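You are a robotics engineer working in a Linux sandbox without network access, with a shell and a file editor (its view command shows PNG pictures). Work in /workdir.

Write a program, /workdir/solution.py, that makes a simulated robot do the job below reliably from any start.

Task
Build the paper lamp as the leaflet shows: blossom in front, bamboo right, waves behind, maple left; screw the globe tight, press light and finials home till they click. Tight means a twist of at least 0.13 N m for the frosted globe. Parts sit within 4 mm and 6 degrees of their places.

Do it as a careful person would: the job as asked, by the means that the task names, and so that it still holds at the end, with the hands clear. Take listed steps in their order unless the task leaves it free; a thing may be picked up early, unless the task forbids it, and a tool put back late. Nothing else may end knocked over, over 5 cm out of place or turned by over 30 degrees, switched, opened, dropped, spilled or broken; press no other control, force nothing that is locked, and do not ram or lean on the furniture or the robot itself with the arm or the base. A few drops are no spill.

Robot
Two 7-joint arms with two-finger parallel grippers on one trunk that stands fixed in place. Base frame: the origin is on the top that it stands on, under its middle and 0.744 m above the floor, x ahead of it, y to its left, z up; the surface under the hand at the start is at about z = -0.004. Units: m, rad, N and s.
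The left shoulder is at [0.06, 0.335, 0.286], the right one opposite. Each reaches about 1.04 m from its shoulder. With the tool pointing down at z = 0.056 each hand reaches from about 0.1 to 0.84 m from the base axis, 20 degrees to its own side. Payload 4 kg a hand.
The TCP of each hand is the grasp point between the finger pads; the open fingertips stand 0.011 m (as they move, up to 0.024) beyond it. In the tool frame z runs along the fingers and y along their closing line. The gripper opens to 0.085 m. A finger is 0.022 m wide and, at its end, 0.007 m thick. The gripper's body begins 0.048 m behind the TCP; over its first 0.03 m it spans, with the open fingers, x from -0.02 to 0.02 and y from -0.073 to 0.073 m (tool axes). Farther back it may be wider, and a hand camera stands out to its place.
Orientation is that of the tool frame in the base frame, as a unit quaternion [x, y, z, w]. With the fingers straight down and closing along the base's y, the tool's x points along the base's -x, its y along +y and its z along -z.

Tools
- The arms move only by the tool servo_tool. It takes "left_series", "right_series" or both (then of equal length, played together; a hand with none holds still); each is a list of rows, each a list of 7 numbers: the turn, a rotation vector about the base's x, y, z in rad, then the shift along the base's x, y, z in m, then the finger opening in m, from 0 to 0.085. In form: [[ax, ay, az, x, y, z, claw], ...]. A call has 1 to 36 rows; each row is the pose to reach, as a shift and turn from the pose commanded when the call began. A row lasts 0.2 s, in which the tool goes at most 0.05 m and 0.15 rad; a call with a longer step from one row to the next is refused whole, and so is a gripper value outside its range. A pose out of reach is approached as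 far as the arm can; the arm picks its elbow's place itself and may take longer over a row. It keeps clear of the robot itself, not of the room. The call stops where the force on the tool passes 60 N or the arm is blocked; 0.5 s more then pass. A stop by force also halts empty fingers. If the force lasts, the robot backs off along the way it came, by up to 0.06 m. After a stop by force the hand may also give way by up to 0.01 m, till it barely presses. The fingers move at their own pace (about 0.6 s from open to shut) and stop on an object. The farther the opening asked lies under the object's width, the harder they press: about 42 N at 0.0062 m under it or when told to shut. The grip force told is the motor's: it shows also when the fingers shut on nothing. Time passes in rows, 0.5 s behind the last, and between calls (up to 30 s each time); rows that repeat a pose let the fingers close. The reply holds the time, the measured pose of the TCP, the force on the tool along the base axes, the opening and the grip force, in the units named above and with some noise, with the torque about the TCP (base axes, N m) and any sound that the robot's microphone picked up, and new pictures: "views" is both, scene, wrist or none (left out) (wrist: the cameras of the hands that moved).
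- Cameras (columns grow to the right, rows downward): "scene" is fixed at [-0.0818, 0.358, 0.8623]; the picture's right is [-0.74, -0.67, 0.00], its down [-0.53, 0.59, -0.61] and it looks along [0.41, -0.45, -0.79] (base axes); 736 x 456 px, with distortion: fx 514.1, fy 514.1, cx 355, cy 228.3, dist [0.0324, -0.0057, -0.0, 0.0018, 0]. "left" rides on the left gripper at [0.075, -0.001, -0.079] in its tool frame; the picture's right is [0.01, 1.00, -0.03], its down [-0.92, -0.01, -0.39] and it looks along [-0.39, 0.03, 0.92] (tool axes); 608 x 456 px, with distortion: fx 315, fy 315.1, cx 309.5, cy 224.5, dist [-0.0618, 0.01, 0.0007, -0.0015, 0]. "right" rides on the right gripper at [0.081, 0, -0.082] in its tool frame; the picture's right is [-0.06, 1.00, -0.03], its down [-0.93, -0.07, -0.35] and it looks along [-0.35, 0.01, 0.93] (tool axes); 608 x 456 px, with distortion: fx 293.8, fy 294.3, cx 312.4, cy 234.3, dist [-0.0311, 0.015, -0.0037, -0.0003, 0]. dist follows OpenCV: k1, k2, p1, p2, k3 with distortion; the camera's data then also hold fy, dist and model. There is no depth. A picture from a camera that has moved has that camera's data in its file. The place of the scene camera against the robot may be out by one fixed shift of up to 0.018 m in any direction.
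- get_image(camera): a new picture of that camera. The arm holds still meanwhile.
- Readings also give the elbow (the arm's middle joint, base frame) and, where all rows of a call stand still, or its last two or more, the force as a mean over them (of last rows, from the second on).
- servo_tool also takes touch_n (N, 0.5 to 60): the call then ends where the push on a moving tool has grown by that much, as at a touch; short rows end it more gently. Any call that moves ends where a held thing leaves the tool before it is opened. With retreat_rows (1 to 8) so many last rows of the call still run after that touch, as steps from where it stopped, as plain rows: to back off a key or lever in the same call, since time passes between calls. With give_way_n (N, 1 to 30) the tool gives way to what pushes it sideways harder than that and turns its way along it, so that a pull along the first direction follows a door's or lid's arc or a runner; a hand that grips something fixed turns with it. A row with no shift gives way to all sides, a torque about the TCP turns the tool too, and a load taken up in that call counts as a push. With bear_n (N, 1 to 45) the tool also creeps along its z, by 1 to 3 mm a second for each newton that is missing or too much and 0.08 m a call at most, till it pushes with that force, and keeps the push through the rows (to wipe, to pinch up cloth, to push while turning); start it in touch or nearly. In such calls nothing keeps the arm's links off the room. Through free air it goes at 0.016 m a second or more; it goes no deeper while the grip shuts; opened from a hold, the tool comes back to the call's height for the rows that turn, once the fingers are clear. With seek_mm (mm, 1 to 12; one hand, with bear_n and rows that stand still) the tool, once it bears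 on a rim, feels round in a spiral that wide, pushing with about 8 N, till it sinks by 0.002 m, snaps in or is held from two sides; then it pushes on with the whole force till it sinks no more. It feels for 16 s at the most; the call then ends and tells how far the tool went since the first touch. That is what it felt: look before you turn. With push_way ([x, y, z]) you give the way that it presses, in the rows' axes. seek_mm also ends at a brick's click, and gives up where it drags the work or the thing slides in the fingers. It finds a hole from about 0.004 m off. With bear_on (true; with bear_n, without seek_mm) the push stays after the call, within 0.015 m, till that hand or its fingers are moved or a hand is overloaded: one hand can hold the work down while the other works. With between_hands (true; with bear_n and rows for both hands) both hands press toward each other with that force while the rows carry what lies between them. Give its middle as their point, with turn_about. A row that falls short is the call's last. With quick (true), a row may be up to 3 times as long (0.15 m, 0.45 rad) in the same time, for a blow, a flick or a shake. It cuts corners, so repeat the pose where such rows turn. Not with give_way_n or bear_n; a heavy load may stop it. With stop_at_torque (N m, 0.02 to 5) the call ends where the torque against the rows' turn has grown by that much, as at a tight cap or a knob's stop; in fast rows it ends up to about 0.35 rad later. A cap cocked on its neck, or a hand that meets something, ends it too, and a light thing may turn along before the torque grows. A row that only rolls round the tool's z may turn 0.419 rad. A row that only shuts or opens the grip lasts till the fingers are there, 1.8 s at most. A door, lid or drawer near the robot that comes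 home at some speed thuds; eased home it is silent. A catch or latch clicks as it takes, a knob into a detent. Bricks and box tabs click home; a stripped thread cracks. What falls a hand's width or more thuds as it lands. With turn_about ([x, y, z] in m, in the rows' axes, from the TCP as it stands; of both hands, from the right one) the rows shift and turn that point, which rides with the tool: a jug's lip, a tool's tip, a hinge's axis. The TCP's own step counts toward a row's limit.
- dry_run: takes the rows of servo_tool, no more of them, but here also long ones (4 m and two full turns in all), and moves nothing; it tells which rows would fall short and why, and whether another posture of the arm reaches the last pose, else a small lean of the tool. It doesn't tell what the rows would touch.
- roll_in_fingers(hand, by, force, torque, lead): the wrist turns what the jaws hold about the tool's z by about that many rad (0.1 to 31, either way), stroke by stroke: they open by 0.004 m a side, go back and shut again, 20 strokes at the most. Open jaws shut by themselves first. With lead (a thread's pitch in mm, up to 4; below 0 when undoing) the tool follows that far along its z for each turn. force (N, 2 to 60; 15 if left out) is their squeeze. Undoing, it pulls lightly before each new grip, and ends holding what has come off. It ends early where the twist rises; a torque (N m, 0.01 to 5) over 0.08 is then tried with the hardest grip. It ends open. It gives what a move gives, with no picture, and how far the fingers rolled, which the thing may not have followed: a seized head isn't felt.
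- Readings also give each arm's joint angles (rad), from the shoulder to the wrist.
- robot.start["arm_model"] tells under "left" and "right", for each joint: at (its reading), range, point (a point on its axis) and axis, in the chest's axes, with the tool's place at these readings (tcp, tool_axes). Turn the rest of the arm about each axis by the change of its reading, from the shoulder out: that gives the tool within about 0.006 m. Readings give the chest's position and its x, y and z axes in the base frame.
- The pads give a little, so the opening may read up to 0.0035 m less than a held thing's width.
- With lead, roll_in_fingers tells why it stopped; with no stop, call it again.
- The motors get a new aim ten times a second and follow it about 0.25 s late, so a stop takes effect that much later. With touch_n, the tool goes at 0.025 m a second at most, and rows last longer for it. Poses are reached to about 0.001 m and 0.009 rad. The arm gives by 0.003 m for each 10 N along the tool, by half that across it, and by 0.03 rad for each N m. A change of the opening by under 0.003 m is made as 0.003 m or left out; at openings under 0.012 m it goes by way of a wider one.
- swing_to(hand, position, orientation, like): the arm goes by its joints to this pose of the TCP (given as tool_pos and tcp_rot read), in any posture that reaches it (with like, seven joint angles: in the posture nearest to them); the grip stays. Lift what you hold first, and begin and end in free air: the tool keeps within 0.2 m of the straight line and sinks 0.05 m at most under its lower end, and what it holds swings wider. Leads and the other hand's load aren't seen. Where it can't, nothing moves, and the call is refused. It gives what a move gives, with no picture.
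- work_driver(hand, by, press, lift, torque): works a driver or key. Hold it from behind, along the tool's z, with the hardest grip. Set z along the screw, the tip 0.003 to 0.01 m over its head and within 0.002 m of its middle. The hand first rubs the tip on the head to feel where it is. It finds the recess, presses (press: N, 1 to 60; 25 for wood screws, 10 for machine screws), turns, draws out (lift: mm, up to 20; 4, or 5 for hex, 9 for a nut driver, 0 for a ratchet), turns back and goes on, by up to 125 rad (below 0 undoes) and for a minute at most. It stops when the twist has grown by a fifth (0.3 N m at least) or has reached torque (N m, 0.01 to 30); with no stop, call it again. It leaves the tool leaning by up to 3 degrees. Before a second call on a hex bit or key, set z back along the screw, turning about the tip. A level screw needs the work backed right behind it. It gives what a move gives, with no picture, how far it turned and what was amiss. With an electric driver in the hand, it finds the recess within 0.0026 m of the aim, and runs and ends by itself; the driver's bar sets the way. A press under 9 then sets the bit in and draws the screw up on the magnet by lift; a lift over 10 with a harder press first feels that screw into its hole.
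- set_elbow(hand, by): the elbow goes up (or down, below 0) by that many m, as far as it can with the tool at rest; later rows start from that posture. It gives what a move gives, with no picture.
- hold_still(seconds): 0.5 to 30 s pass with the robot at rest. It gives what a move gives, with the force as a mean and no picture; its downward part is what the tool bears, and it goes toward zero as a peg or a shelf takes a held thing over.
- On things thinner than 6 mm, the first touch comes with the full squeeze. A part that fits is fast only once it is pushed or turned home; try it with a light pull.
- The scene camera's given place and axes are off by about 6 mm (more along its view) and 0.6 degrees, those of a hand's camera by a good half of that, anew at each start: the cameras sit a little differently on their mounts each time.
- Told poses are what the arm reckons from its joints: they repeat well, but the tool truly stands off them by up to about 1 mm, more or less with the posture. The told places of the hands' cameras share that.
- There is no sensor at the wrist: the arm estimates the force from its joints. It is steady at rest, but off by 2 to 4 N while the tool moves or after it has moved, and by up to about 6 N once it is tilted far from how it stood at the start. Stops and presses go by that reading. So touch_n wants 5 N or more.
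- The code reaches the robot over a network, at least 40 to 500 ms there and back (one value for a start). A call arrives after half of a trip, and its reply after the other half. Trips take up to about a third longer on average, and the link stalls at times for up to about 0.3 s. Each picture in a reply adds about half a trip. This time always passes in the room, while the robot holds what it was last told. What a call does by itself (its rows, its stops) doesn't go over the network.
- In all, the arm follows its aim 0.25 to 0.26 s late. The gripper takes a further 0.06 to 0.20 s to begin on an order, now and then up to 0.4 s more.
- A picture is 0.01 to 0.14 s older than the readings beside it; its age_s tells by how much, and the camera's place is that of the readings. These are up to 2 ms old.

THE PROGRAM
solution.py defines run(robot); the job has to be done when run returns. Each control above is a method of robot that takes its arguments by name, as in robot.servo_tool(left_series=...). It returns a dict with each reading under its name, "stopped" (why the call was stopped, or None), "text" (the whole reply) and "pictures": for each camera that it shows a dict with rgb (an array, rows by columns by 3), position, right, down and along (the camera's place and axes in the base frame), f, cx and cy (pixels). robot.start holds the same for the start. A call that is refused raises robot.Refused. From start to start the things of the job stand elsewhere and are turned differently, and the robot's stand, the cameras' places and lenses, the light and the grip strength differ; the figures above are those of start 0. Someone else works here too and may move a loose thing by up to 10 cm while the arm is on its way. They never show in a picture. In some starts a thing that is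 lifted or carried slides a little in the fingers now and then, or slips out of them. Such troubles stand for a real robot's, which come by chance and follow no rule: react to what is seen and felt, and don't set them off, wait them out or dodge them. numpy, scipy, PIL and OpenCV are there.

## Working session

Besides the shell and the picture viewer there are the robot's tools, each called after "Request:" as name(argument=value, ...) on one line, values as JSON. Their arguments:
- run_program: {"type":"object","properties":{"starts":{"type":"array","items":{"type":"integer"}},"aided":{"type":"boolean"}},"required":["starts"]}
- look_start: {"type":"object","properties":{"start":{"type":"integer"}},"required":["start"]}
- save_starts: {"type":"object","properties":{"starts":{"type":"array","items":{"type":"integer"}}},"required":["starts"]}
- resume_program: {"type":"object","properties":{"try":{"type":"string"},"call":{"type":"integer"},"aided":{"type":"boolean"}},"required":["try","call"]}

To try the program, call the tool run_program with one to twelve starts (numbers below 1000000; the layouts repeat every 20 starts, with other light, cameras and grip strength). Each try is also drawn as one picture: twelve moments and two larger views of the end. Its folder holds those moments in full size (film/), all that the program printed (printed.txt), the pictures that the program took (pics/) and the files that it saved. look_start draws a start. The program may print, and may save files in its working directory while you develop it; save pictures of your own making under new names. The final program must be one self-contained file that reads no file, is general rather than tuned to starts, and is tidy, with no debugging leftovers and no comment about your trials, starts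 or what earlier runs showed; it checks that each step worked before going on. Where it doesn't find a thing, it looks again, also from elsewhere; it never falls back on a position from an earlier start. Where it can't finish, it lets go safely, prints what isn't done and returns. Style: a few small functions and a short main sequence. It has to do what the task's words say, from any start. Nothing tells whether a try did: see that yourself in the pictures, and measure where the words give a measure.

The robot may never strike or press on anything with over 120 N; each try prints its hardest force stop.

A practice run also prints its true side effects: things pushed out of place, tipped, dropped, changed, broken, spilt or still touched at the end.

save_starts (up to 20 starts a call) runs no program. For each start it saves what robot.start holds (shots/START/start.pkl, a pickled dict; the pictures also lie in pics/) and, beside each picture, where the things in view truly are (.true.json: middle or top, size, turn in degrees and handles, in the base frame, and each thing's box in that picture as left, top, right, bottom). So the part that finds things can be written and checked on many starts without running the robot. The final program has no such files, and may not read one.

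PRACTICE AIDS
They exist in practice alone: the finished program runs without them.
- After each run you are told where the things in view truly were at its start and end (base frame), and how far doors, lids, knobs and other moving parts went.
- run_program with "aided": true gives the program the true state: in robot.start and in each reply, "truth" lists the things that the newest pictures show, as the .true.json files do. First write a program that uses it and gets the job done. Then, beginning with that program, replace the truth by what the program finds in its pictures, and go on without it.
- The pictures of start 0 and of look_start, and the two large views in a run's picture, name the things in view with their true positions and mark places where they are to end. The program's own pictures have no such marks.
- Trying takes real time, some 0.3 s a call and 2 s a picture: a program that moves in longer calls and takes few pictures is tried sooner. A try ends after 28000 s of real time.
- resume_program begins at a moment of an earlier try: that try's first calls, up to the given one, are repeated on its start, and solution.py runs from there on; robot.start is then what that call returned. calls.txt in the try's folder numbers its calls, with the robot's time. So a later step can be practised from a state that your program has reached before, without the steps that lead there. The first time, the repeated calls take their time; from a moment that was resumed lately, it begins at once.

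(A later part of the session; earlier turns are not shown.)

```bash
cd /workdir/dev && cat a_arm.py d_arm.py
```

```text
"""Builds the paper lamp as its leaflet shows, with the hand cameras as the only eyes."""
import collections
import copy
import functools
import itertools

import cv2
import numpy as np
from scipy.spatial import ConvexHull
from scipy.spatial.transform import Rotation

X, Y, UP = np.eye(3)
OPEN = 0.085


class Mishap(Exception):
    """A step did not go as planned."""


class Lost(Mishap):
    """A part of some kind has to be looked for near a point."""

    def __init__(self, text, kind, point):
        super().__init__(text)
        self.kind, self.point = kind, point


# ---------------------------------------------------------------- geometry

def vec(*v):
    return np.array(v, float)


def length(v):
    return np.linalg.norm(v, axis=-1)


def unit(v):
    return v / (length(v)[..., None] + 1e-12)


def turn(v):
    return Rotation.from_rotvec(v).as_matrix()


def rotvec(R):
    return cv2.Rodrigues(R)[0].ravel()


def wrap(a, period=2 * np.pi):
    return (a + period / 2) % period - period / 2


def arc(a, b):
    """Rotation vector of the shortest turn from direction a to direction b."""
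    c = np.cross(a, b)
    return unit(c) * np.arctan2(length(c), a @ b)


class Pose:
    def __init__(self, p=(0, 0, 0), R=np.eye(3)):
        self.p, self.R = np.array(p, float), R

    def __matmul__(self, other):
        return Pose(self(other.p), self.R @ other.R)

    def __call__(self, points):
        return np.asarray(points) @ self.R.T + self.p

    def __add__(self, shift):
        return Pose(self.p + shift, self.R)

    @property
    def inv(self):
        return Pose(-self.p @ self.R, self.R.T)

    def nudged(self, twist):
        return self @ Pose(twist[:3], turn(twist[3:6]))


def down(yaw=0.0, lean=(0, 0, 0)):
    """Tool axes with the fingers down, turned by yaw and then leant."""
    return turn(lean) @ turn(UP * yaw) @ np.diag([-1.0, 1.0, -1.0])


def yaw_and_lean(R):
    lean = arc(-UP, R[:, 2])
    y = turn(-lean) @ R[:, 1]
    return np.arctan2(-y[0], y[1]), lean


def fingertip(opening):
    """How far the fingertips stand beyond the TCP."""
    return np.sqrt(0.0572**2 - (opening / 2 - 0.0053)**2) - 0.0326


# ---------------------------------------------------------------- the arms

def line(start, goal, step=0.04, long_way=False):
    """Poses along the straight way from start to goal."""
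    (yaw0, lean0), (yaw1, lean1) = yaw_and_lean(start.R), yaw_and_lean(goal.R)
    spin = wrap(yaw1 - yaw0)
    spin -= long_way * np.copysign(2 * np.pi, spin)
    n = int(max(length(goal.p - start.p), (abs(spin) + length(lean1 - lean0)) * min(0.28, 30 * step)) / step) + 1
    return [Pose(start.p + (goal.p - start.p) * f, down(yaw0 + spin * f, lean0 + (lean1 - lean0) * f))
            for f in np.arange(1, n + 1) / n]


def at_least(pose, height):
    return pose + UP * max(0, height - pose.p[2])


@functools.cache
def hand_points(opening, width):
    """Points on the hand and wrist, with a margin, while it closes from an opening to a width."""
    gap, tip = 500 * opening, 1000 * fingertip(width)
    boxes = [((-12, 12), (500 * width + 3, gap + 8), (tip - 6, tip)), ((-12, 12), (gap, gap + 15), (tip - 42, tip - 5)),
             ((-17, 17), (gap, gap + 36), (tip - 58, tip - 39)), ((-19, 19), (gap, gap * 0.6 + 53), (-60, tip - 56)),
             ((-19, 19), (40, gap * 0.3 + 64), (-100, -46)), ((-23, 23), (0, 45), (-100, -46)),
             ((-40, 40), (0, 27), (-200, -100)), ((-27, 27), (0, 41), (-200, -100)),
             ((-59, -35), (0, 20), (-124, -81)), ((40, 105), (0, 25), (-125, -78)), ((35, 85), (0, 50), (-175, -138)),
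             ((-50, 50), (0, 50), (-360, -200))]
    points = []
    for box in boxes:
        step = 3 if box[2][1] > 0 else 5 if box[2][1] > -150 else 12
        lattice = np.stack(np.meshgrid(*(np.linspace(a, b, int((b - a) / step) + 2) for a, b in box)), -1).reshape(-1, 3)
        points.append(lattice[np.isclose(lattice[:, :, None], box).any((1, 2)) & (lattice[:, 1] >= 0)])
    points = np.concatenate(points) / 1000
    return np.float32(np.r_[points, points * (1, -1, 1)])


class Arm:
    """One arm with its hand and camera; load is the part that it holds, posed in the tool's frame."""

    def __init__(self, robot, side):
        self.robot, self.side, self.sign = robot, side, 1 if side == "left" else -1
        self.model = {key: np.array(value) for key, value in robot.start["arm_model"][side].items()}
        self.chest = np.array(robot.start["chest position"])
        self.shoulder = self.chest + self.model["point"][1]
        self.links = length(np.diff([*self.model["point"][[1, 3, 5]], self.model["tcp"]], axis=0))
        self.opening, self.load, self.source, self.wood, self.clicked = OPEN, None, None, None, False
        self.read(robot.start)
        picture = robot.start["pictures"][side]
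        axes = Rotation.from_matrix(np.transpose([picture[axis] for axis in ("right", "down", "along")]))
        self.mount = self.tool.inv @ Pose(picture["position"], axes.as_matrix())

    def read(self, reply):
        position, turned_by, self.q, self.moment, self.width = (
            np.array(reply[f"{self.side}_{key}"]) for key in ("tool_pos", "tcp_rot", "joint angles", "moment", "grip_width"))
        self.force = np.array(reply[f"{self.side}_ft_force"])  #dbg
        self.tool, self.reply = Pose(position, Rotation.from_quat(turned_by).as_matrix()), reply
        dbg_read(self)  #dbg
        self.clicked |= "snap" in reply["text"] or "click" in reply["text"]
        if self.load and (self.width < 0.5 * self.load.kind.width or "left the tool" in reply["text"]):
            kind, point, self.load = self.load.kind, self.tool(self.load.middle), None
            raise Lost(f"the {kind.name} slipped out of the fingers", kind, point)
        return reply["stopped"]

    def call(self, control, **arguments):
        return self.read(getattr(self.robot, control)(hand=self.side, **arguments))

    def look(self):
        return View(self, self.robot.get_image(camera=self.side)["pictures"][self.side])

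    def reckon(self, q):
        """The tool's pose at joint angles q, and how it changes with them."""
        m, R, t, points, axes = self.model, np.eye(3), self.chest, [], []
        for step, point, axis in zip(turn(m["axis"] * (q - m["at"])[:, None]), m["point"], m["axis"]):
            points.append(R @ point + t)
            axes.append(R @ axis)
            R = R @ step
            t = points[-1] - R @ point
        tool = Pose(R @ m["tcp"] + t, R @ m["tool_axes"].T)
        return tool, np.hstack([np.cross(axes, tool.p - points), axes]).T

    def nearer(self, q, goal, free=1):
        """Joint angles one least step nearer to the goal, and how far off it q is."""
        tool, J = self.reckon(q)
        miss, J = np.r_[goal.p - tool.p, rotvec(goal.R @ tool.R.T)], J * free
        step = J.T @ np.linalg.solve(J @ J.T + 1e-5 * np.eye(6), miss)
        return q + step * 0.4 / max(0.4, np.abs(step).max()), length(miss)

    def allows(self, q, margin):
        return np.all((q > self.model["range"][:, 0] + margin) & (q < self.model["range"][:, 1] - margin))

    def has_room(self, tool, margin):
        """Whether the arm and hand keep off the trunk's pole, the other arm and their own column."""
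        links = np.linspace(self.shoulder, tool(-UP * self.links[2]), 12)[:, :2]
        hand = tool(hand_points(0.05, 0.05)[::60])
        low, own, other = hand[:, 2] < 0.17, self.shoulder[:2], self.shoulder[:2] * (1, -1)
        gaps = [length(links) - 0.075, length(links - other) - 0.15, length(hand[:, :2]) - 0.07,
                length(hand[:, :2] - other) - np.where(low, 0.065, 0.1), length(hand[:, :2] - own) - 0.065]
        return np.concatenate(gaps).min() > margin

    def posture(self, goal, margin=0.05):
        """Joint angles for a tool pose with the elbow up, or None where the arm can't take it."""
        m, (upper, fore, hand) = self.model, self.links
        to = goal(-UP * hand) - self.shoulder
        bend = np.arccos(np.clip((to @ to - upper**2 - fore**2) / (2 * upper * fore), -1, 1))
        if not (0.4 < bend < m["range"][3, 1] and self.has_room(goal, margin / 8)):
            return None
        lift = np.arccos(unit(to)[2]) - np.arctan2(fore * np.sin(bend), upper + fore * np.cos(bend))
        q = vec(np.arctan2(to[1], to[0]) * m["axis"][0, 2], lift, 0, bend, 0, np.pi - lift - bend, 0)
        q[6] = wrap(yaw_and_lean(goal.R)[0] - yaw_and_lean(self.reckon(q)[0].R)[0]) * np.sign(m["axis"][6, 2])
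        for _ in range(14):
            q, miss = self.nearer(q, goal, vec(1, 1, 0, 1, 1, 1, 1))
            if miss < 1e-3:
                return wrap(q) if self.allows(wrap(q), margin) else None
        return None

    def strain(self, q, poses):
        """How far the elbow would hang aside after these poses; endless where the arm would leave its range."""
        for pose in poses:
            q, miss = self.nearer(self.nearer(q, pose)[0], pose)
            if miss > 0.03 or not (self.allows(q, 0.03) and self.has_room(pose, 0)):
                return np.inf
        return abs(q[2] * np.sin(q[1]))

    def rows(self, rows, **options):
        series = [[*map(float, row), float(self.opening)] for row in rows]
        return self.read(self.robot.servo_tool(**{self.side + "_series": series}, **options))

    def play(self, poses, **options):
        """Goes through the poses; tells why it stopped short, if it did."""
        for i in range(0, len(poses), 36):
            stopped = self.rows([np.r_[rotvec(p.R @ self.tool.R.T), p.p - self.tool.p] for p in poses[i:i + 36]], **options)
            if stopped:
                return stopped
        return None

    def move(self, goal, step=0.04, **options):
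        return self.play(line(self.tool, goal, step) + [goal], **options)

    def fingers(self, opening):
        self.opening = opening
        self.rows(np.zeros((2, 6)))

    def rise(self, height):
        if self.tool.p[2] < height - 0.003:
            self.move(at_least(self.tool, height))

    def travel(self, goal, height, opening=None):
        """Up to a height, across while the fingers take their opening, and straight down to the goal."""
        self.rise(height)
        over, self.opening = at_least(goal, height), opening or self.opening
        ways = (line(self.tool, over, long_way=long_way) + line(over, goal) for long_way in (False, True))
        way = next((way for way in ways if self.strain(self.q, way) < 0.25), None)
        if way is None:
            self.move(self.tool + UP * 0.05)
            if not (self.swing(over + UP * 0.05) or self.swing(over)):
                self.detour(over)
            way = line(self.tool, over) + line(over, goal)
        self.play(way + [goal])
        if length(self.tool.p - goal.p) > 0.008 or length(rotvec(self.tool.R.T @ goal.R)) > 0.05:
            raise Mishap(f"the {self.side} hand did not get where it should")

    def swing(self, goal):
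        """Tries to go to the goal by the joints, ending with the elbow up."""
        q, quaternion = self.posture(goal), Rotation.from_matrix(goal.R).as_quat()
        if q is None:
            return False
        try:
            log("swing", self.q, q)  #dbg
            self.call("swing_to", position=goal.p.tolist(), orientation=quaternion.tolist(), like=q.tolist())
        except self.robot.Refused:
            log("REFUSED")  #dbg
            return False
        return True

    def detour(self, goal):
        """Goes to a roomy place and there takes a posture from which the straight way leads to the goal."""
        hubs = [Pose(self.shoulder + (0.33, -0.18 * self.sign, 0.15), down(yaw)) for yaw in np.arange(0, 6.28, 0.4)]
        hubs = [hub for hub in hubs if self.posture(hub) is not None]

        def effort(q, poses):
            return min(self.strain(q, poses), 9) + 0.02 * len(poses)

        self.move(min(hubs, key=lambda hub: effort(self.q, line(self.tool, hub))))
        self.swing(min(hubs, key=lambda hub: effort(self.posture(hub), line(hub, goal))))

    def over(self, point, bearing, height, offset=(0, 0)):
        """An upright tool pose with the point at an offset; at bearing 0 the camera is toward the shoulder."""
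        x, y, _ = point - self.shoulder
        return Pose((*point[:2], height), down(np.arctan2(y, x) + self.sign * bearing)) @ Pose(-vec(*offset, 0))
```

```bash
cd /workdir/dev && cat f_steps.py
```

```text
# ---------------------------------------------------------------- taking and putting

TIGHT = 0.19
# Each further try at putting a part aims off by so much (mm, in the tool's frame).
AIMS = [(0, 0, 0), (1.3, 0, 0), (0.3, 1.3, 0), (0.3, -1.3, 0), (-1.3, 0, 0)]


def held(arm):
    return arm.tool @ arm.load.pose


def carry(arm, pose, step=0.04, **options):
    return arm.move(pose @ arm.load.pose.inv, step, **options)


def check_load(arm, views):
    shift = slide(arm.load, views)
    log("  load", arm.load.kind.name, shift * 1000, dbg_err(Part(arm.load.kind, held(arm))))  #dbg
    if length(shift) > 0.0018:
        arm.load.pose += shift


def confirm(bench, part, views):
    """The pose of a loose part in the views; where it is gone or lies differently, the step has to begin anew."""
    seen = bench.refit(part, views)
    newest = fit(seen, views[-1:], (0.002, 0.002, 0.001, 0, 0, 0.05), bench.others(part))
    if seen.score < 0.2 or newest.score < 0.11:
        if part.just_seen:
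            return part.pose
        bench.loose.remove(part)
        raise Lost(f"the {part.kind.name} was not where it had been", part.kind, part.middle)
    if length(seen.pose.R[:, 2] - part.pose.R[:, 2]) > 0.4 or length((seen.middle - part.middle)[:2]) > 0.008:
        part.pose = seen.pose
        raise Mishap(f"the {part.kind.name} lies differently")
    return min(spins(seen.pose, part.kind.period or 0.01), key=lambda pose: np.abs(pose.R - part.pose.R).sum())


def take(bench, part, way):
    """Grips a loose part as planned, checking on it on the way down, and lifts it."""
    arm, grip, part.pose = way.arm, way.grip, way.start
    stands = [part.pose @ grip.tool @ Pose((0, side, -0.12)) for side in (-0.05, 0.05)]
    views = bench.look_from(arm, sorted(stands, key=lambda stand: length(stand.p - arm.tool.p)), OPEN)
    if len(views) < 2:
        views += bench.look_from(arm, [part.pose @ grip.tool], OPEN)
    confirm(bench, part, views)
    bench.travel(arm, part.pose @ grip.tool + UP * 0.04, grip.width + SLACK)
    part.pose = confirm(bench, part, views + [arm.look()])
    tool = part.pose @ grip.tool
    arm.move(tool + UP * 0.035)
    bench.loose.remove(part)
    if arm.move(tool, 0.004, touch_n=8):
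        if arm.tool.p[2] > tool.p[2] + 0.005:
            raise Lost(f"the fingers met something beside the {part.kind.name}", part.kind, part.middle)
        arm.move(arm.tool + UP * 0.002)
    seat = arm.tool.inv(tool.p) * (1, 0, 1)
    # A post's first grip may wedge it in its holder; letting go once frees it.
    for opening in (0, grip.width + 0.006, 0) if part.kind.name == "post" else (0,):
        arm.fingers(opening)
    if abs(arm.width - grip.width) > 0.003:
        arm.fingers(grip.width + SLACK)
        raise Lost(f"the fingers missed the {part.kind.name}", part.kind, part.middle)
    arm.load, arm.source = Part(part.kind, grip.tool.inv + seat), part
    arm.move(arm.tool + UP * 0.025, 0.008)
    arm.rise(bench.clear_height(arm))


def let_go(bench, arm):
    """Opens the fingers and lifts the hand clear; gives the pose in which the part was left."""
    pose, arm.load = held(arm), None
    arm.fingers(arm.width + SLACK)
    arm.move(arm.tool + UP * 0.03, 0.01)
    arm.rise(bench.clear_height(arm))
    return pose


def set_down(bench, arm, pose):
    bench.travel(arm, pose @ arm.load.pose.inv + UP * 0.025)
    check_load(arm, [arm.look()])
    carry(arm, pose + UP * -0.015, 0.002, touch_n=6)
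    arm.source.pose, arm.source.just_seen = let_go(bench, arm), False
    bench.loose.append(arm.source)


def fetch(bench, parts, goal):
    """Takes the handiest of the parts in a grip that suits the goal; gives the arm and the goal as that grip turns it."""
    way, part = min(((plan_next(bench, part, goal), part) for part in parts), key=lambda choice: choice[0].cost)
    for _ in range(4):
        if way.arm is None:
            break
        log("PLAN", part.kind.name, part.middle, way.cost, way.arm.side, way.grip.tool.R[:, 2], way.grip.cost, "->", way.end.p)  #dbg
        try:
            take(bench, part, way)
        except Mishap as mishap:
            bench.failed_at.append(way.start @ way.grip.tool)
            if isinstance(mishap, Lost) and part.just_seen:
                bench.ghosts.append(part.middle)
            raise
        if np.allclose(way.end.p, goal.p):
            return way.arm, goal.inv @ way.end
        set_down(bench, way.arm, way.end)
        way = plan_next(bench, part, goal)
    raise Mishap(f"no hand can get at the {part.kind.name}")


def sight(bench, arm, entry):
    """Brings the load to just over its entry (a pose on the base), with two looks at it and at the lamp."""
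    tool = bench.base.pose @ entry @ arm.load.pose.inv + UP * 0.08
    views = bench.look_from(arm, [tool + -0.035 * unit(tool.R[:, 0] * (1, 1, 0))]) or bench.look_from(arm, [tool])
    bench.check_lamp(views)
    bench.travel(arm, bench.base.pose @ entry @ arm.load.pose.inv + UP * 0.022)
    views.append(arm.look())
    bench.check_lamp(views)
    check_load(arm, views)
    arm.clicked = False
    return views


def pin(bench, views, corner):
    """Where the foot of a post's pin is."""
    post = bench.built["post", corner]
    part = Part(bench.kinds["pin"], post.pose @ Pose(bench.mm(0, 0, 152)))
    seen = fit(part, views, (0.002, 0.002, 0.0005, 0, 0, 0), bench.others(post), (8, 4, 2, 1.5))
    log("  pin", corner, seen.score, (seen.pose.p - part.pose.p) * 1000)  #dbg
    return (seen if seen.score > 0.28 else part).pose.p


def short_of(arm, goal):
    return held(arm).p[2] - goal.p[2]


def sink(arm, goal, depth):
    """Lowers the load into a fit that is so deep, feeling round for the way in where it lands on the rim."""
    carry(arm, goal + UP * (depth + 0.008), 0.01)
    carry(arm, goal + UP * (depth - 0.007), 0.002, touch_n=6)
    rim = max(depth, short_of(arm, goal))
    for width in (4, 7, None):
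        log("  sink", (held(arm).p - goal.p - UP * depth) * 1000)  #dbg
        if short_of(arm, goal) < rim - 0.0035:
            return
        if width:
            arm.rows(np.zeros((2, 6)), bear_n=10, seek_mm=width, push_way=[0, 0, -1])
    raise Mishap(f"the {arm.load.kind.name} did not go in")


def lower(arm, goal, leeway):
    """Straight down till the load bears, which it should within a leeway of the goal."""
    arm.move(arm.tool + UP * (-short_of(arm, goal) - 0.008), 0.004, touch_n=10)
    log("  lower", (held(arm).p - goal.p) * 1000)  #dbg
    if not -0.005 < short_of(arm, goal) < leeway:
        raise Mishap(f"the {arm.load.kind.name} did not bear where it should")


def press_home(arm):
    """Presses down till it clicks."""
    for force in (25, 35, 45, 45):
        if not arm.clicked:
            arm.rows(np.zeros((6, 6)), bear_n=force, push_way=[0, 0, -1])
            log("  press", force, arm.tool.p * 1000, arm.force)  #dbg
    if not arm.clicked:
        raise Mishap(f"the {arm.load.kind.name} did not click home")


def put_light(bench, arm, place):
    sight(bench, arm, place + bench.mm(0, 0, 20))
    sink(arm, bench.base.pose @ place, 0.02 * bench.scale)
    lower(arm, bench.base.pose @ place, 0.012)
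    press_home(arm)


def twist(arm, force):
    """Turns the load a little while pressing on it; gives the twist that it took, felt as the fingers let go."""
    arm.fingers(0)
    arm.rows([(0, 0, -0.03 * max(0, i), 0, 0, 0) for i in range(-6, 5)], bear_n=force, push_way=[0, 0, -1])
    moment = arm.moment[2]
    arm.fingers(arm.width + SLACK)
    log("  twist", force, moment - arm.moment[2])  #dbg
    return moment - arm.moment[2]


def put_globe(bench, arm, place):
    """Screws the globe on; pressing keeps the light from turning along in its seat."""
    sight(bench, arm, place + bench.mm(0, 0, 11))
    sink(arm, bench.base.pose @ place, 0.0115 * bench.scale)
    stopped = arm.call("roll_in_fingers", by=15, lead=1.5, torque=0.08)
    for _ in range(3):
        if not stopped:
            arm.call("roll_in_fingers", by=8, lead=1.5, torque=0.08)
        if any(twist(arm, force) > TIGHT for force in (8, 22, 36)):
            log("  globe", (held(arm).p - (bench.base.pose @ place).p) * 1000)  #dbg
            return
        stopped = None
    let_go(bench, arm)
    raise Mishap("the globe did not come tight")


def put_post(bench, arm, place):
    sight(bench, arm, place + bench.mm(0, 0, 20))
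    sink(arm, bench.base.pose @ place, 0.02 * bench.scale)
    lower(arm, bench.base.pose @ place, 0.006)


def put_board(bench, arm, place):
    """Slides a slat or panel down its grooves; one corner goes in first, which gives the other more room."""
    top = bench.mm(162)[0] - place.p[2]
    views = sight(bench, arm, place + UP * (top + 0.005))
    goal = bench.base.pose @ place
    ends = goal([bench.mm(x, 0, 0) + UP * top for x in (-50, 50)])
    near, far = sorted(ends, key=lambda end: length(end - views[-1].camera.p))
    along = unit((near - far) * (1, 1, 0))
    half = arm.load.shape.size[0] / 2
    corner = Pose(near - along * (0.05 * bench.scale - half))
    tilted = corner @ Pose(R=turn(np.cross(UP, along) * 0.09)) @ Pose(-along * half, goal.R)
    level = corner @ Pose(-along * half, goal.R)
    carry(arm, tilted + (UP * 0.004 - along * 0.0013), 0.01)
    path = [tilted + (UP * -0.005 - along * 0.0013), tilted + (UP * -0.005 + along * 0.0015),
            level + (UP * -0.005 + along * 0.0015), level + UP * -0.006, level + UP * -0.02]
    tools = [arm.tool] + [pose @ arm.load.pose.inv for pose in path]
    stopped = arm.play([pose for a, b in zip(tools, tools[1:]) for pose in line(a, b, 0.0015)], touch_n=7)
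    log("  board", stopped, (held(arm).p - level.p) * 1000)  #dbg
    if stopped:
        raise Mishap(f"the {arm.load.kind.name} caught on a post")
    depth = min(top + 0.002, arm.tool.p[2] - held(arm).p[2] + 0.076 - 0.02 * bench.scale)
    carry(arm, level + UP * -depth, 0.005, touch_n=12)
    log("  board", depth, (held(arm).p - level.p) * 1000)  #dbg
    if arm.load.kind.name == "panel":
        lower(arm, goal, 0.007)


def put_frame(bench, arm, place):
    views = sight(bench, arm, place + bench.mm(0, 0, 20))
    pins = bench.base.pose.inv([pin(bench, views[:1], i) for i in range(4)])
    yaw = np.mean([a * p[1] - b * p[0] for (a, b), p in zip(CORNERS, pins)]) / (0.1 * bench.scale)
    goal = bench.base.pose @ Pose(pins.mean(0), turn(UP * yaw) @ place.R)
    sink(arm, goal, 0.02 * bench.scale)
    lower(arm, goal, 0.007)


def put_finial(bench, arm, place):
    sight(bench, arm, place + bench.mm(0, 0, 12))
    goal = bench.base.pose @ place
    sink(arm, goal, 0.011 * bench.scale)
    lower(arm, goal, 0.009)
    press_home(arm)
    log("  finial", (held(arm).p - goal.p) * 1000)  #dbg


def leaflet():
    """The steps in their order: part, slot, place on the base (mm, and quarter turns), and how it is put there."""
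    sides = {"blossom": (-50, 0, 1), "bamboo": (0, -50, 0), "waves": (50, 0, 1), "maple": (0, 50, 0)}
    yield "light", 0, (0, 0, 10, 0), put_light
    yield "globe", 0, (0, 0, 56, 0), put_globe
    yield from (("post", i, (50 * a, 50 * b, 10, 0), put_post) for i, (a, b) in enumerate(CORNERS))
    for name, z in (("slat", 30), ("panel", 62)):
        yield from ((name, side, (x, y, z, quarters), put_board) for side, (x, y, quarters) in sides.items())
    yield "frame", 0, (0, 0, 163.3, 1), put_frame
    yield from (("finial", i, (50 * a, 50 * b, 171, 0), put_finial) for i, (a, b) in enumerate(CORNERS))


def panels_with(bench, picture):
    """The loose panel, if any, that gets this picture when all are matched to the pictures by their inks."""
    panels = [part for part in bench.loose if part.kind.name == "panel"]
    names = [name for name in INKS if ("panel", name) not in bench.built]

    def mismatch(order):
        return sum(min(wrap(INKS[name] - np.degrees(np.arctan2(*panel.ink[::-1])), 360)**2, 45**2)
                   for name, panel in zip(order, panels))

    order = min(itertools.permutations(names), key=mismatch)
    return [panel for name, panel in zip(order, panels) if name == picture]


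def inspect(bench, arm, part):
    """Whether a look from aside shows the part in its place."""
    inward = (bench.base.pose.p - part.pose.p) @ arm.tool.R[:, 1]
    views = [arm.look()] + bench.look_from(arm, [arm.tool @ Pose(Y * np.copysign(0.08, inward))])
    bench.check_lamp(views)
    dbg_built(bench, views, part)  #dbg
    return fit(part, views, (0.001, 0.001, 0.001, 0.002, 0.002, 0.002), bench.others(part), (3, 2)).score > 0.1


def build(bench, name, slot, where, put):
    kind, place = bench.kinds[name], Pose(bench.mm(*where[:3]), turn(UP * where[3] * np.pi / 2))
    parts = panels_with(bench, slot) if name == "panel" else [part for part in bench.loose if part.kind is kind]
    if not parts:
        raise Lost(f"the {name} was not found", kind, bench.base.pose.p)
    arm, spin = fetch(bench, parts, bench.base.pose @ place + UP * (0.07 if name == "slat" else 0.004))
    for aim in AIMS:
        try:
            put(bench, arm, place @ Pose(R=spin.R) @ Pose(aim @ arm.load.pose.R * (0.001, 0.001, 0)))
            break
        except Mishap as trouble:
            log("RETRY", trouble)  #dbg
            if not arm.load or aim is AIMS[-1]:
                raise trouble
    let_go(bench, arm)
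    bench.built[name, slot] = Part(kind, bench.base.pose @ place)
    if not inspect(bench, arm, bench.built[name, slot]):
        raise Lost(f"the {name} does not show in its place", kind, bench.built.pop((name, slot)).middle)


def put_back(bench):
    for arm in bench.arms:
        if arm.load:
            set_down(bench, arm, arm.source.pose)


def do_step(bench, step):
    """Does a step of the leaflet, beginning anew after each mishap."""
    trouble, bench.failed_at = None, []
    for _ in range(6):
        try:
            log("STEP", step[:2])  #dbg
            put_back(bench)
            if isinstance(trouble, Lost):
                bench.search(trouble.kind, trouble.point)
            return build(bench, *step)
        except Mishap as mishap:
            log("MISHAP", mishap)  #dbg
            dbg_slip(bench, mishap)  #dbg
            trouble = mishap
            bench.failed_at += [arm.tool for arm in bench.arms]
    raise trouble


def run(robot):
    bench, steps = Bench(robot), list(leaflet())
    try:
        dbg_resume(bench, steps)  #dbg
        bench.survey()
        while steps:
            dbg_state(bench, steps)  #dbg
            do_step(bench, steps[0])
            steps.pop(0)
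    except (Mishap, robot.Refused) as trouble:
        print(f"Stopped: {trouble}. Not done:", ", ".join(f"{name} ({slot})" for name, slot, *_ in steps))
    for finish in (put_back, Bench.clear_hands):
        try:
            finish(bench)
        except (Mishap, robot.Refused) as trouble:
            print(f"While clearing up: {trouble}.")
```

```bash
cd /workdir/dev && cat e_bench.py
```

```text
# ---------------------------------------------------------------- what is where

INKS = {"blossom": -18, "bamboo": 125, "waves": -118, "maple": 13}


def cells(points):
    """Rows and columns of points in the maps of the bench."""
    i, j = np.moveaxis((points[..., :2] / CELL + (100.5, 400.5)).astype(int), -1, 0)
    return i.clip(0, 500), j.clip(0, 800)


def footprint(corners):
    return cv2.convexHull(np.int32(np.transpose(cells(corners)[::-1])))


class Bench:
    """The arms, the loose parts and the lamp as far as it is built."""

    def __init__(self, robot):
        self.arms = [Arm(robot, "left"), Arm(robot, "right")]
        self.loose, self.built, self.holders, self.parked, self.failed_at, self.ghosts = [], {}, [], [], [], []
        self.base = self.scale = self.kinds = None
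        self.grid = ground((0.3, 0), (0.5, 0.8), CELL, 0)
        self.grain = np.zeros((*self.grid.shape[:2], 2), np.float32)
        self.area = np.zeros(self.grid.shape[:2], np.uint8)

    def others(self, *parts):
        return [p for p in [self.base, *self.built.values(), *self.loose] if p not in parts]

    def mm(self, *v):
        return vec(*v) * self.scale / 1000

    def clear_height(self, arm):
        """The TCP's height at which the hand and its load pass over everything."""
        top = max([0.19] + [part.pose(2 * part.kind.middle)[2] for part in self.built.values()])
        return top + 0.045 + (arm.load.kind.grip[2] if arm.load else 0)

    def park(self, arm):
        if arm not in self.parked:
            arm.travel(Pose((0.28, 0.56 * arm.sign, 0.38), down(1.5 * arm.sign)), 0.34)
            self.parked.append(arm)

    def clear_hands(self):
        for arm in self.arms:
            self.park(arm)

    def travel(self, arm, goal, opening=None):
        for other in self.arms:
            if other is not arm:
                self.park(other)
        self.parked = [other for other in self.parked if other is not arm]
        arm.travel(goal, self.clear_height(arm), opening)

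    def look_round(self, arm, point, height, stands):
        """Views of a point from stands, each a bearing and an offset."""
        return self.look_from(arm, [arm.over(point, bearing, height, offset) for bearing, *offset in stands], OPEN)

    def find_base(self, arm):
        """Finds the lamp base and calibrates the arm's camera on it."""
        for bearing, y in ((0.7, 0.05), (2.5, -0.1), (4.5, 0.2)):
            views = self.look_round(arm, vec(0.3, y * arm.sign, 0), 0.4, [(bearing, 0, 0)])
            match, pose, scale = spot_base(views[0])
            if match < 0.6:
                continue
            stands = [(0.8, 0.04, 0.12), (2.3, 0.04, -0.12), (3.9, 0.04, 0.12), (5.4, 0.04, -0.12)]
            views += self.look_round(arm, pose.p, 0.25, stands)
            told = arm.mount
            mount_from_pads(arm, views)
            pose, scale, quality = calibrate(arm, views, pose, scale)
            log("base", arm.side, match, pose.p, scale, quality)  #dbg
            if quality > 0.8:
                ring = pose(np.array(circle(0.033, 0.03)) * scale)
                arm.wood = np.median(hue(np.concatenate([view.colours(ring)[view.shows(ring)] for view in views])), 0)
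                self.scale = self.scale or scale
                self.kinds = self.kinds or kit_kinds(scale)
                self.base = Part(self.kinds["base"], pose)
                return views
            arm.mount = told
        raise Mishap("the lamp base was not found")

    def find_near(self, kind, views, point, half):
        """The likeliest part of a kind round a point; far places count less, as do those that have misled before."""
        def prior(points):
            weight = 1 / (1 + (length((points - point)[..., :2]) / (min(half, 0.22) if kind.stuff == "white" else 0.4))**6)
            return weight * 0.6**sum(length((points - ghost)[..., :2]) < 0.025 for ghost in self.ghosts)

        return find(kind, views, ground(point, (half, half), CELL, self.base.pose.p[2] + TRAY), self.others(), prior=prior)

    def side_of(self, arm):
        return self.base.pose.p + (0.04, 0.23 * arm.sign, 0)

    def survey(self):
        """Looks over both sides of the base and notes the parts there, and where the top is plain."""
        for arm in self.arms:
            arm.rise(0.38)
        for arm, names in zip(self.arms[::-1], (("panel", "slat"), ("post", "frame", "globe", "light", "finial"))):
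            views = self.find_base(arm)
            views += self.look_round(arm, self.side_of(arm), 0.28, [(5.2, -0.02, 0), (3.1, -0.02, 0), (1.0, -0.02, 0)])
            for name in names:
                for _ in range(self.kinds[name].count):
                    self.notice(self.find_near(self.kinds[name], views, self.side_of(arm), 0.3), views)
            for view in views:
                self.note_grain(view)
        cv2.fillConvexPoly(self.area, footprint(np.concatenate([part.corners for part in self.others()])), 1)
        self.holders = [Part(self.kinds["holder"], part.pose) for part in self.loose if part.kind.name == "post"]
        np.savez_compressed("maps.npz", grain=self.grain.astype(np.float16), area=self.area)  #dbg

    def notice(self, part, views):
        log("notice", part.kind.name, part.middle, part.upright, part.score, dbg_err(part))  #dbg
        if part.score > 0.17:
            part.ink = ink(part, views, self.others())
            self.loose.append(part)

    def note_grain(self, view):
        """Adds up how sharp the edges are that a view shows on the top: rims, holders and foreign things."""
        clear = view.clear.copy()
        for part in self.others():
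            for corners in part.shape.corners:
                view.paint(clear, part.pose(corners), 0)
        clear = cv2.erode(clear, np.ones((7, 7)))
        sharp = np.minimum(cv2.morphologyEx(np.log(view.image[..., 1]), cv2.MORPH_GRADIENT, np.ones((3, 3))), 0.6)
        self.grain += sample(np.dstack([sharp * clear, clear]), view.project(self.grid + UP * (self.base.pose.p[2] + 2 * TRAY)))

    def heights(self, *left_out):
        """Maps of the heights that a hand must keep above, and of those that it had better keep above."""
        table = self.base.pose.p[2]
        hard = np.full(self.area.shape, table, np.float32)
        solids = [part.pose(corners) for part in self.others(*left_out) + self.holders for corners in part.shape.corners]
        for corners in sorted(solids, key=lambda c: c[:, 2].max()):
            cv2.fillConvexPoly(hard, footprint(corners), corners[:, 2].max())
        rough = self.grain[..., 0] > 0.22 * (self.grain[..., 1] + 0.1)
        abroad = cv2.distanceTransform(1 - self.area, cv2.DIST_L2, 5) * CELL
        soft = np.maximum(hard, table + np.maximum(0.02 * rough, np.clip(2.5 * (abroad - 0.05), 0, 0.27)))
        return hard, cv2.dilate(soft, np.ones((7, 7)))

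    def free_spots(self, soft, room):
        """Places on the top with this much free room round them, the roomiest first."""
        free = cv2.distanceTransform(np.uint8(soft < self.base.pose.p[2] + 0.01), cv2.DIST_L2, 5) * CELL
        spots = []
        while free.max() > room and len(spots) < 10:
            spots.append(self.grid[np.unravel_index(free.argmax(), free.shape)])
            free[length(self.grid - spots[-1]) < 0.05] = 0
        return [spot + UP * (self.base.pose.p[2] + TRAY) for spot in spots]

    def refit(self, part, views):
        """The part where the views show it: as before, or else close by."""
        others = self.others(part)
        floor = ground(part.middle, [0.005 + part.shape.size[0]] * 2, CELL, part.corners[:, 2].min())
        floors = () if part.kind.period else (-TRAY, TRAY)
        same = polish(settle(part, views, others), views, others, floors)
        near = find(part.kind, views, floor, others, floors)
        log("refit", part.kind.name, same.score, (same.middle - part.middle) * 1000, near.score, (near.middle - part.middle) * 1000, near.upright, dbg_err(same))  #dbg
        return near if near.score > 1.15 * same.score else same

    def fit_lamp(self, views, guess):
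        """The base as the views show it, with all that is built on it, from a guess of its pose."""
        base, *built = (Part(p.kind, guess @ self.base.pose.inv @ p.pose) for p in (self.base, *self.built.values()))
        base.pose, riders = guess, [part for part in built if part.kind.name == "frame"]
        return fit(base, views, (0.002, 0.002, 0.0001, 0, 0, 0.03), [base, *built, *self.loose], riders=riders)

    def check_lamp(self, views):
        """Corrects where the lamp is; where it fits badly, it may have been turned or pushed farther."""
        seen = self.fit_lamp(views, self.base.pose)
        if seen.score < (0.5 if len(self.built) < 6 else 0.25):
            moves = [(0, 0, 0, 0, 0, yaw) for yaw in np.arange(-0.7, 0.8, 0.1)] + [(*way, 0, 0, 0) for way in circle(0.007, 0, n=8)]
            rival = best_of([self.fit_lamp(views, self.base.pose.nudged(vec(*move))) for move in moves])
            log("  rival", seen.score, rival.score, (rival.pose.p - seen.pose.p) * 1000, rotvec(rival.pose.R @ seen.pose.R.T))  #dbg
            if rival.score > 1.4 * seen.score:
                seen = self.fit_lamp(views, rival.pose)
        log("  base", seen.score, (seen.pose.p - self.base.pose.p) * 1000, dbg_err(seen), np.degrees(rotvec(seen.pose.R)[2]))  #dbg
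        if seen.score > 0.25:
            for part in self.built.values():
                part.pose = seen.pose @ self.base.pose.inv @ part.pose
            self.base.pose = seen.pose

    def look_from(self, arm, poses, opening=None):
        """Views from those of the poses that the arm can take high enough up."""
        views = []
        for pose in (at_least(pose, self.clear_height(arm)) for pose in poses):
            if arm.posture(pose) is not None:
                self.travel(arm, pose, opening)
                views.append(arm.look())
        return views

    def search(self, kind, near):
        """Looks for one more part of a kind: near a point first, then over both sides of the base."""
        own = min(self.arms, key=lambda arm: length(near - arm.shoulder))
        places = [(own, near, 0.16)] + [(arm, self.side_of(arm), 0.3) for arm in sorted(self.arms, key=lambda a: a is not own)]
        found = []
        for arm, point, half in places:
            views = self.look_round(arm, point, half, [(bearing, 0, 0) for bearing in (0.8, 2.4, 3.9, 5.5)])
            if views:
                found.append((self.find_near(kind, views, point, half), views))
                if found[-1][0].score > 0.3:
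                    break
        part, views = max(found, key=lambda f: f[0].score)
        part.just_seen = True
        self.notice(part, views)


# ---------------------------------------------------------------- choosing a grip

SLACK = 0.012
MOST_LEAN = {"light": 0.3, "globe": 0.05, "post": 0.3, "slat": 0.15, "panel": 0.3, "frame": 0.3, "finial": 0.3}
Grip = collections.namedtuple("Grip", "tool width cost")
Plan = collections.namedtuple("Plan", "cost arm grip start end", defaults=[np.inf] + [None] * 4)


def grips(kind):
    """Tool poses in a part's frame: across it at many angles, and a round part also end to end."""
    offsets = (0, -0.03, 0.03) if kind.name == "slat" else (0,)
    for angle, depth, offset in itertools.product(np.radians(np.arange(-105, 106, 7.5)), kind.depths, offsets):
        tool = Pose(kind.grip + X * offset, down(0, Y * angle)) @ Pose(UP * (depth - fingertip(kind.width)))
        yield Grip(tool, kind.width, 400 * (kind.depths[0] - depth) + 100 * abs(offset))
    if not kind.period:
        width = kind.shape.size[2]
        yield Grip(Pose(kind.middle, down(0, X * np.pi / 2)) @ Pose(UP * (0.007 - fingertip(width))), width, 6)


def crowding(tool, width, maps, floor):
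    """How badly the hand would fit in at this pose."""
    points = tool(hand_points(width + SLACK, width))
    at, z = cells(points), points[:, 2]
    hits = np.sum(z < np.maximum(maps[0][at], floor))
    return np.cbrt(np.sum(z < maps[1][at])) + (25 + hits) * (hits > 0)


def best_hold(bench, arm, kind, poses, grip, maps, most_lean=1.1):
    """The least cost of a grip on a part in any of these poses, and that pose."""
    options, height = [], bench.clear_height(arm) + kind.grip[2]
    for pose in poses:
        tool = pose @ grip.tool
        lean, roll = np.arccos(np.clip(-tool.R[2, 2], -1, 1)), abs(tool.R[2, 1])
        if lean < most_lean and roll < 0.3:
            floor = pose(np.concatenate(kind.shape.corners))[:, 2].min() + 0.0003
            alike = vec(*(tool.R[:, 1] @ old.R[:, 1] for old in bench.failed_at if length((old.p - tool.p)[:2]) < 0.02))
            awkward = 4 * lean + 8 * roll + 5 * np.sum(alike > 0.7) + 3 * np.sum(alike < -0.7)
            options.append((crowding(tool, grip.width, maps, floor) + awkward, pose, tool))
    for cost, pose, tool in sorted(options, key=lambda option: option[0]):
        if cost < 150 and all(arm.posture(p, 0.08) is not None for p in (tool, at_least(tool, height))):
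            return cost, pose
    return np.inf, None


def spins(pose, step):
    return [pose @ Pose(R=turn(UP * yaw)) for yaw in np.arange(0, 6.28, step or np.pi / 12)]


def plan(bench, part, targets, maps, most_lean=1.1):
    """The cheapest way to carry a part to one of the target poses in one grip."""
    kind, pose, starts, best = part.kind, part.pose, [], Plan()
    if not kind.period and not part.upright:
        pose = pose @ Pose(R=turn(UP * np.arctan2(pose.R[2, 1], pose.R[2, 0])))
    for arm, grip in itertools.product(bench.arms, grips(kind)):
        if max(-target.R[2] @ grip.tool.R[:, 2] for target in targets) > np.cos(most_lean):
            cost, start = best_hold(bench, arm, kind, spins(pose, kind.period), grip, maps)
            starts.append(Plan(cost + grip.cost + 4 * length(part.middle - arm.shoulder), arm, grip, start))
    for way in sorted(starts, key=lambda way: way.cost):
        if way.cost < best.cost:
            more, end = best_hold(bench, way.arm, kind, targets, way.grip, maps, most_lean)
            if way.cost + more < best.cost:
                best = way._replace(cost=way.cost + more, end=end)
    return best


def plan_next(bench, part, goal):
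    """The next carry: straight to the goal, or else to a free spot where the part can be gripped anew."""
    kind, maps = part.kind, bench.heights(part)
    ways = [plan(bench, part, spins(goal, kind.period), maps, MOST_LEAN[kind.name])]
    standing = [pose for spot in bench.free_spots(maps[1], kind.shape.size[0] / 2) for pose in spins(Pose(spot), np.pi / 8)]
    if ways[0].cost > 20 and standing:
        way = plan(bench, part, standing, maps)
        ways.append(way._replace(cost=way.cost + 5))
        if way.cost > 30 and not part.upright:
            lying = [pose @ Pose((-kind.middle[2], 0, kind.width / 2), LYING) for pose in standing]
            slant = min(grips(kind), key=lambda grip: abs(grip.tool.R[0, 2] - 0.5) + abs(grip.tool.R[2, 2] + 0.87) - 1e-3 * grip.cost)
            more, target = min((best_hold(bench, arm, kind, lying, slant, maps) for arm in bench.arms), key=lambda hold: hold[0])
            if target is not None:
                way = plan(bench, part, spins(target, np.pi / 2), maps)
                ways.append(way._replace(cost=way.cost + more + 15))
    return min(ways, key=lambda way: way.cost)
```

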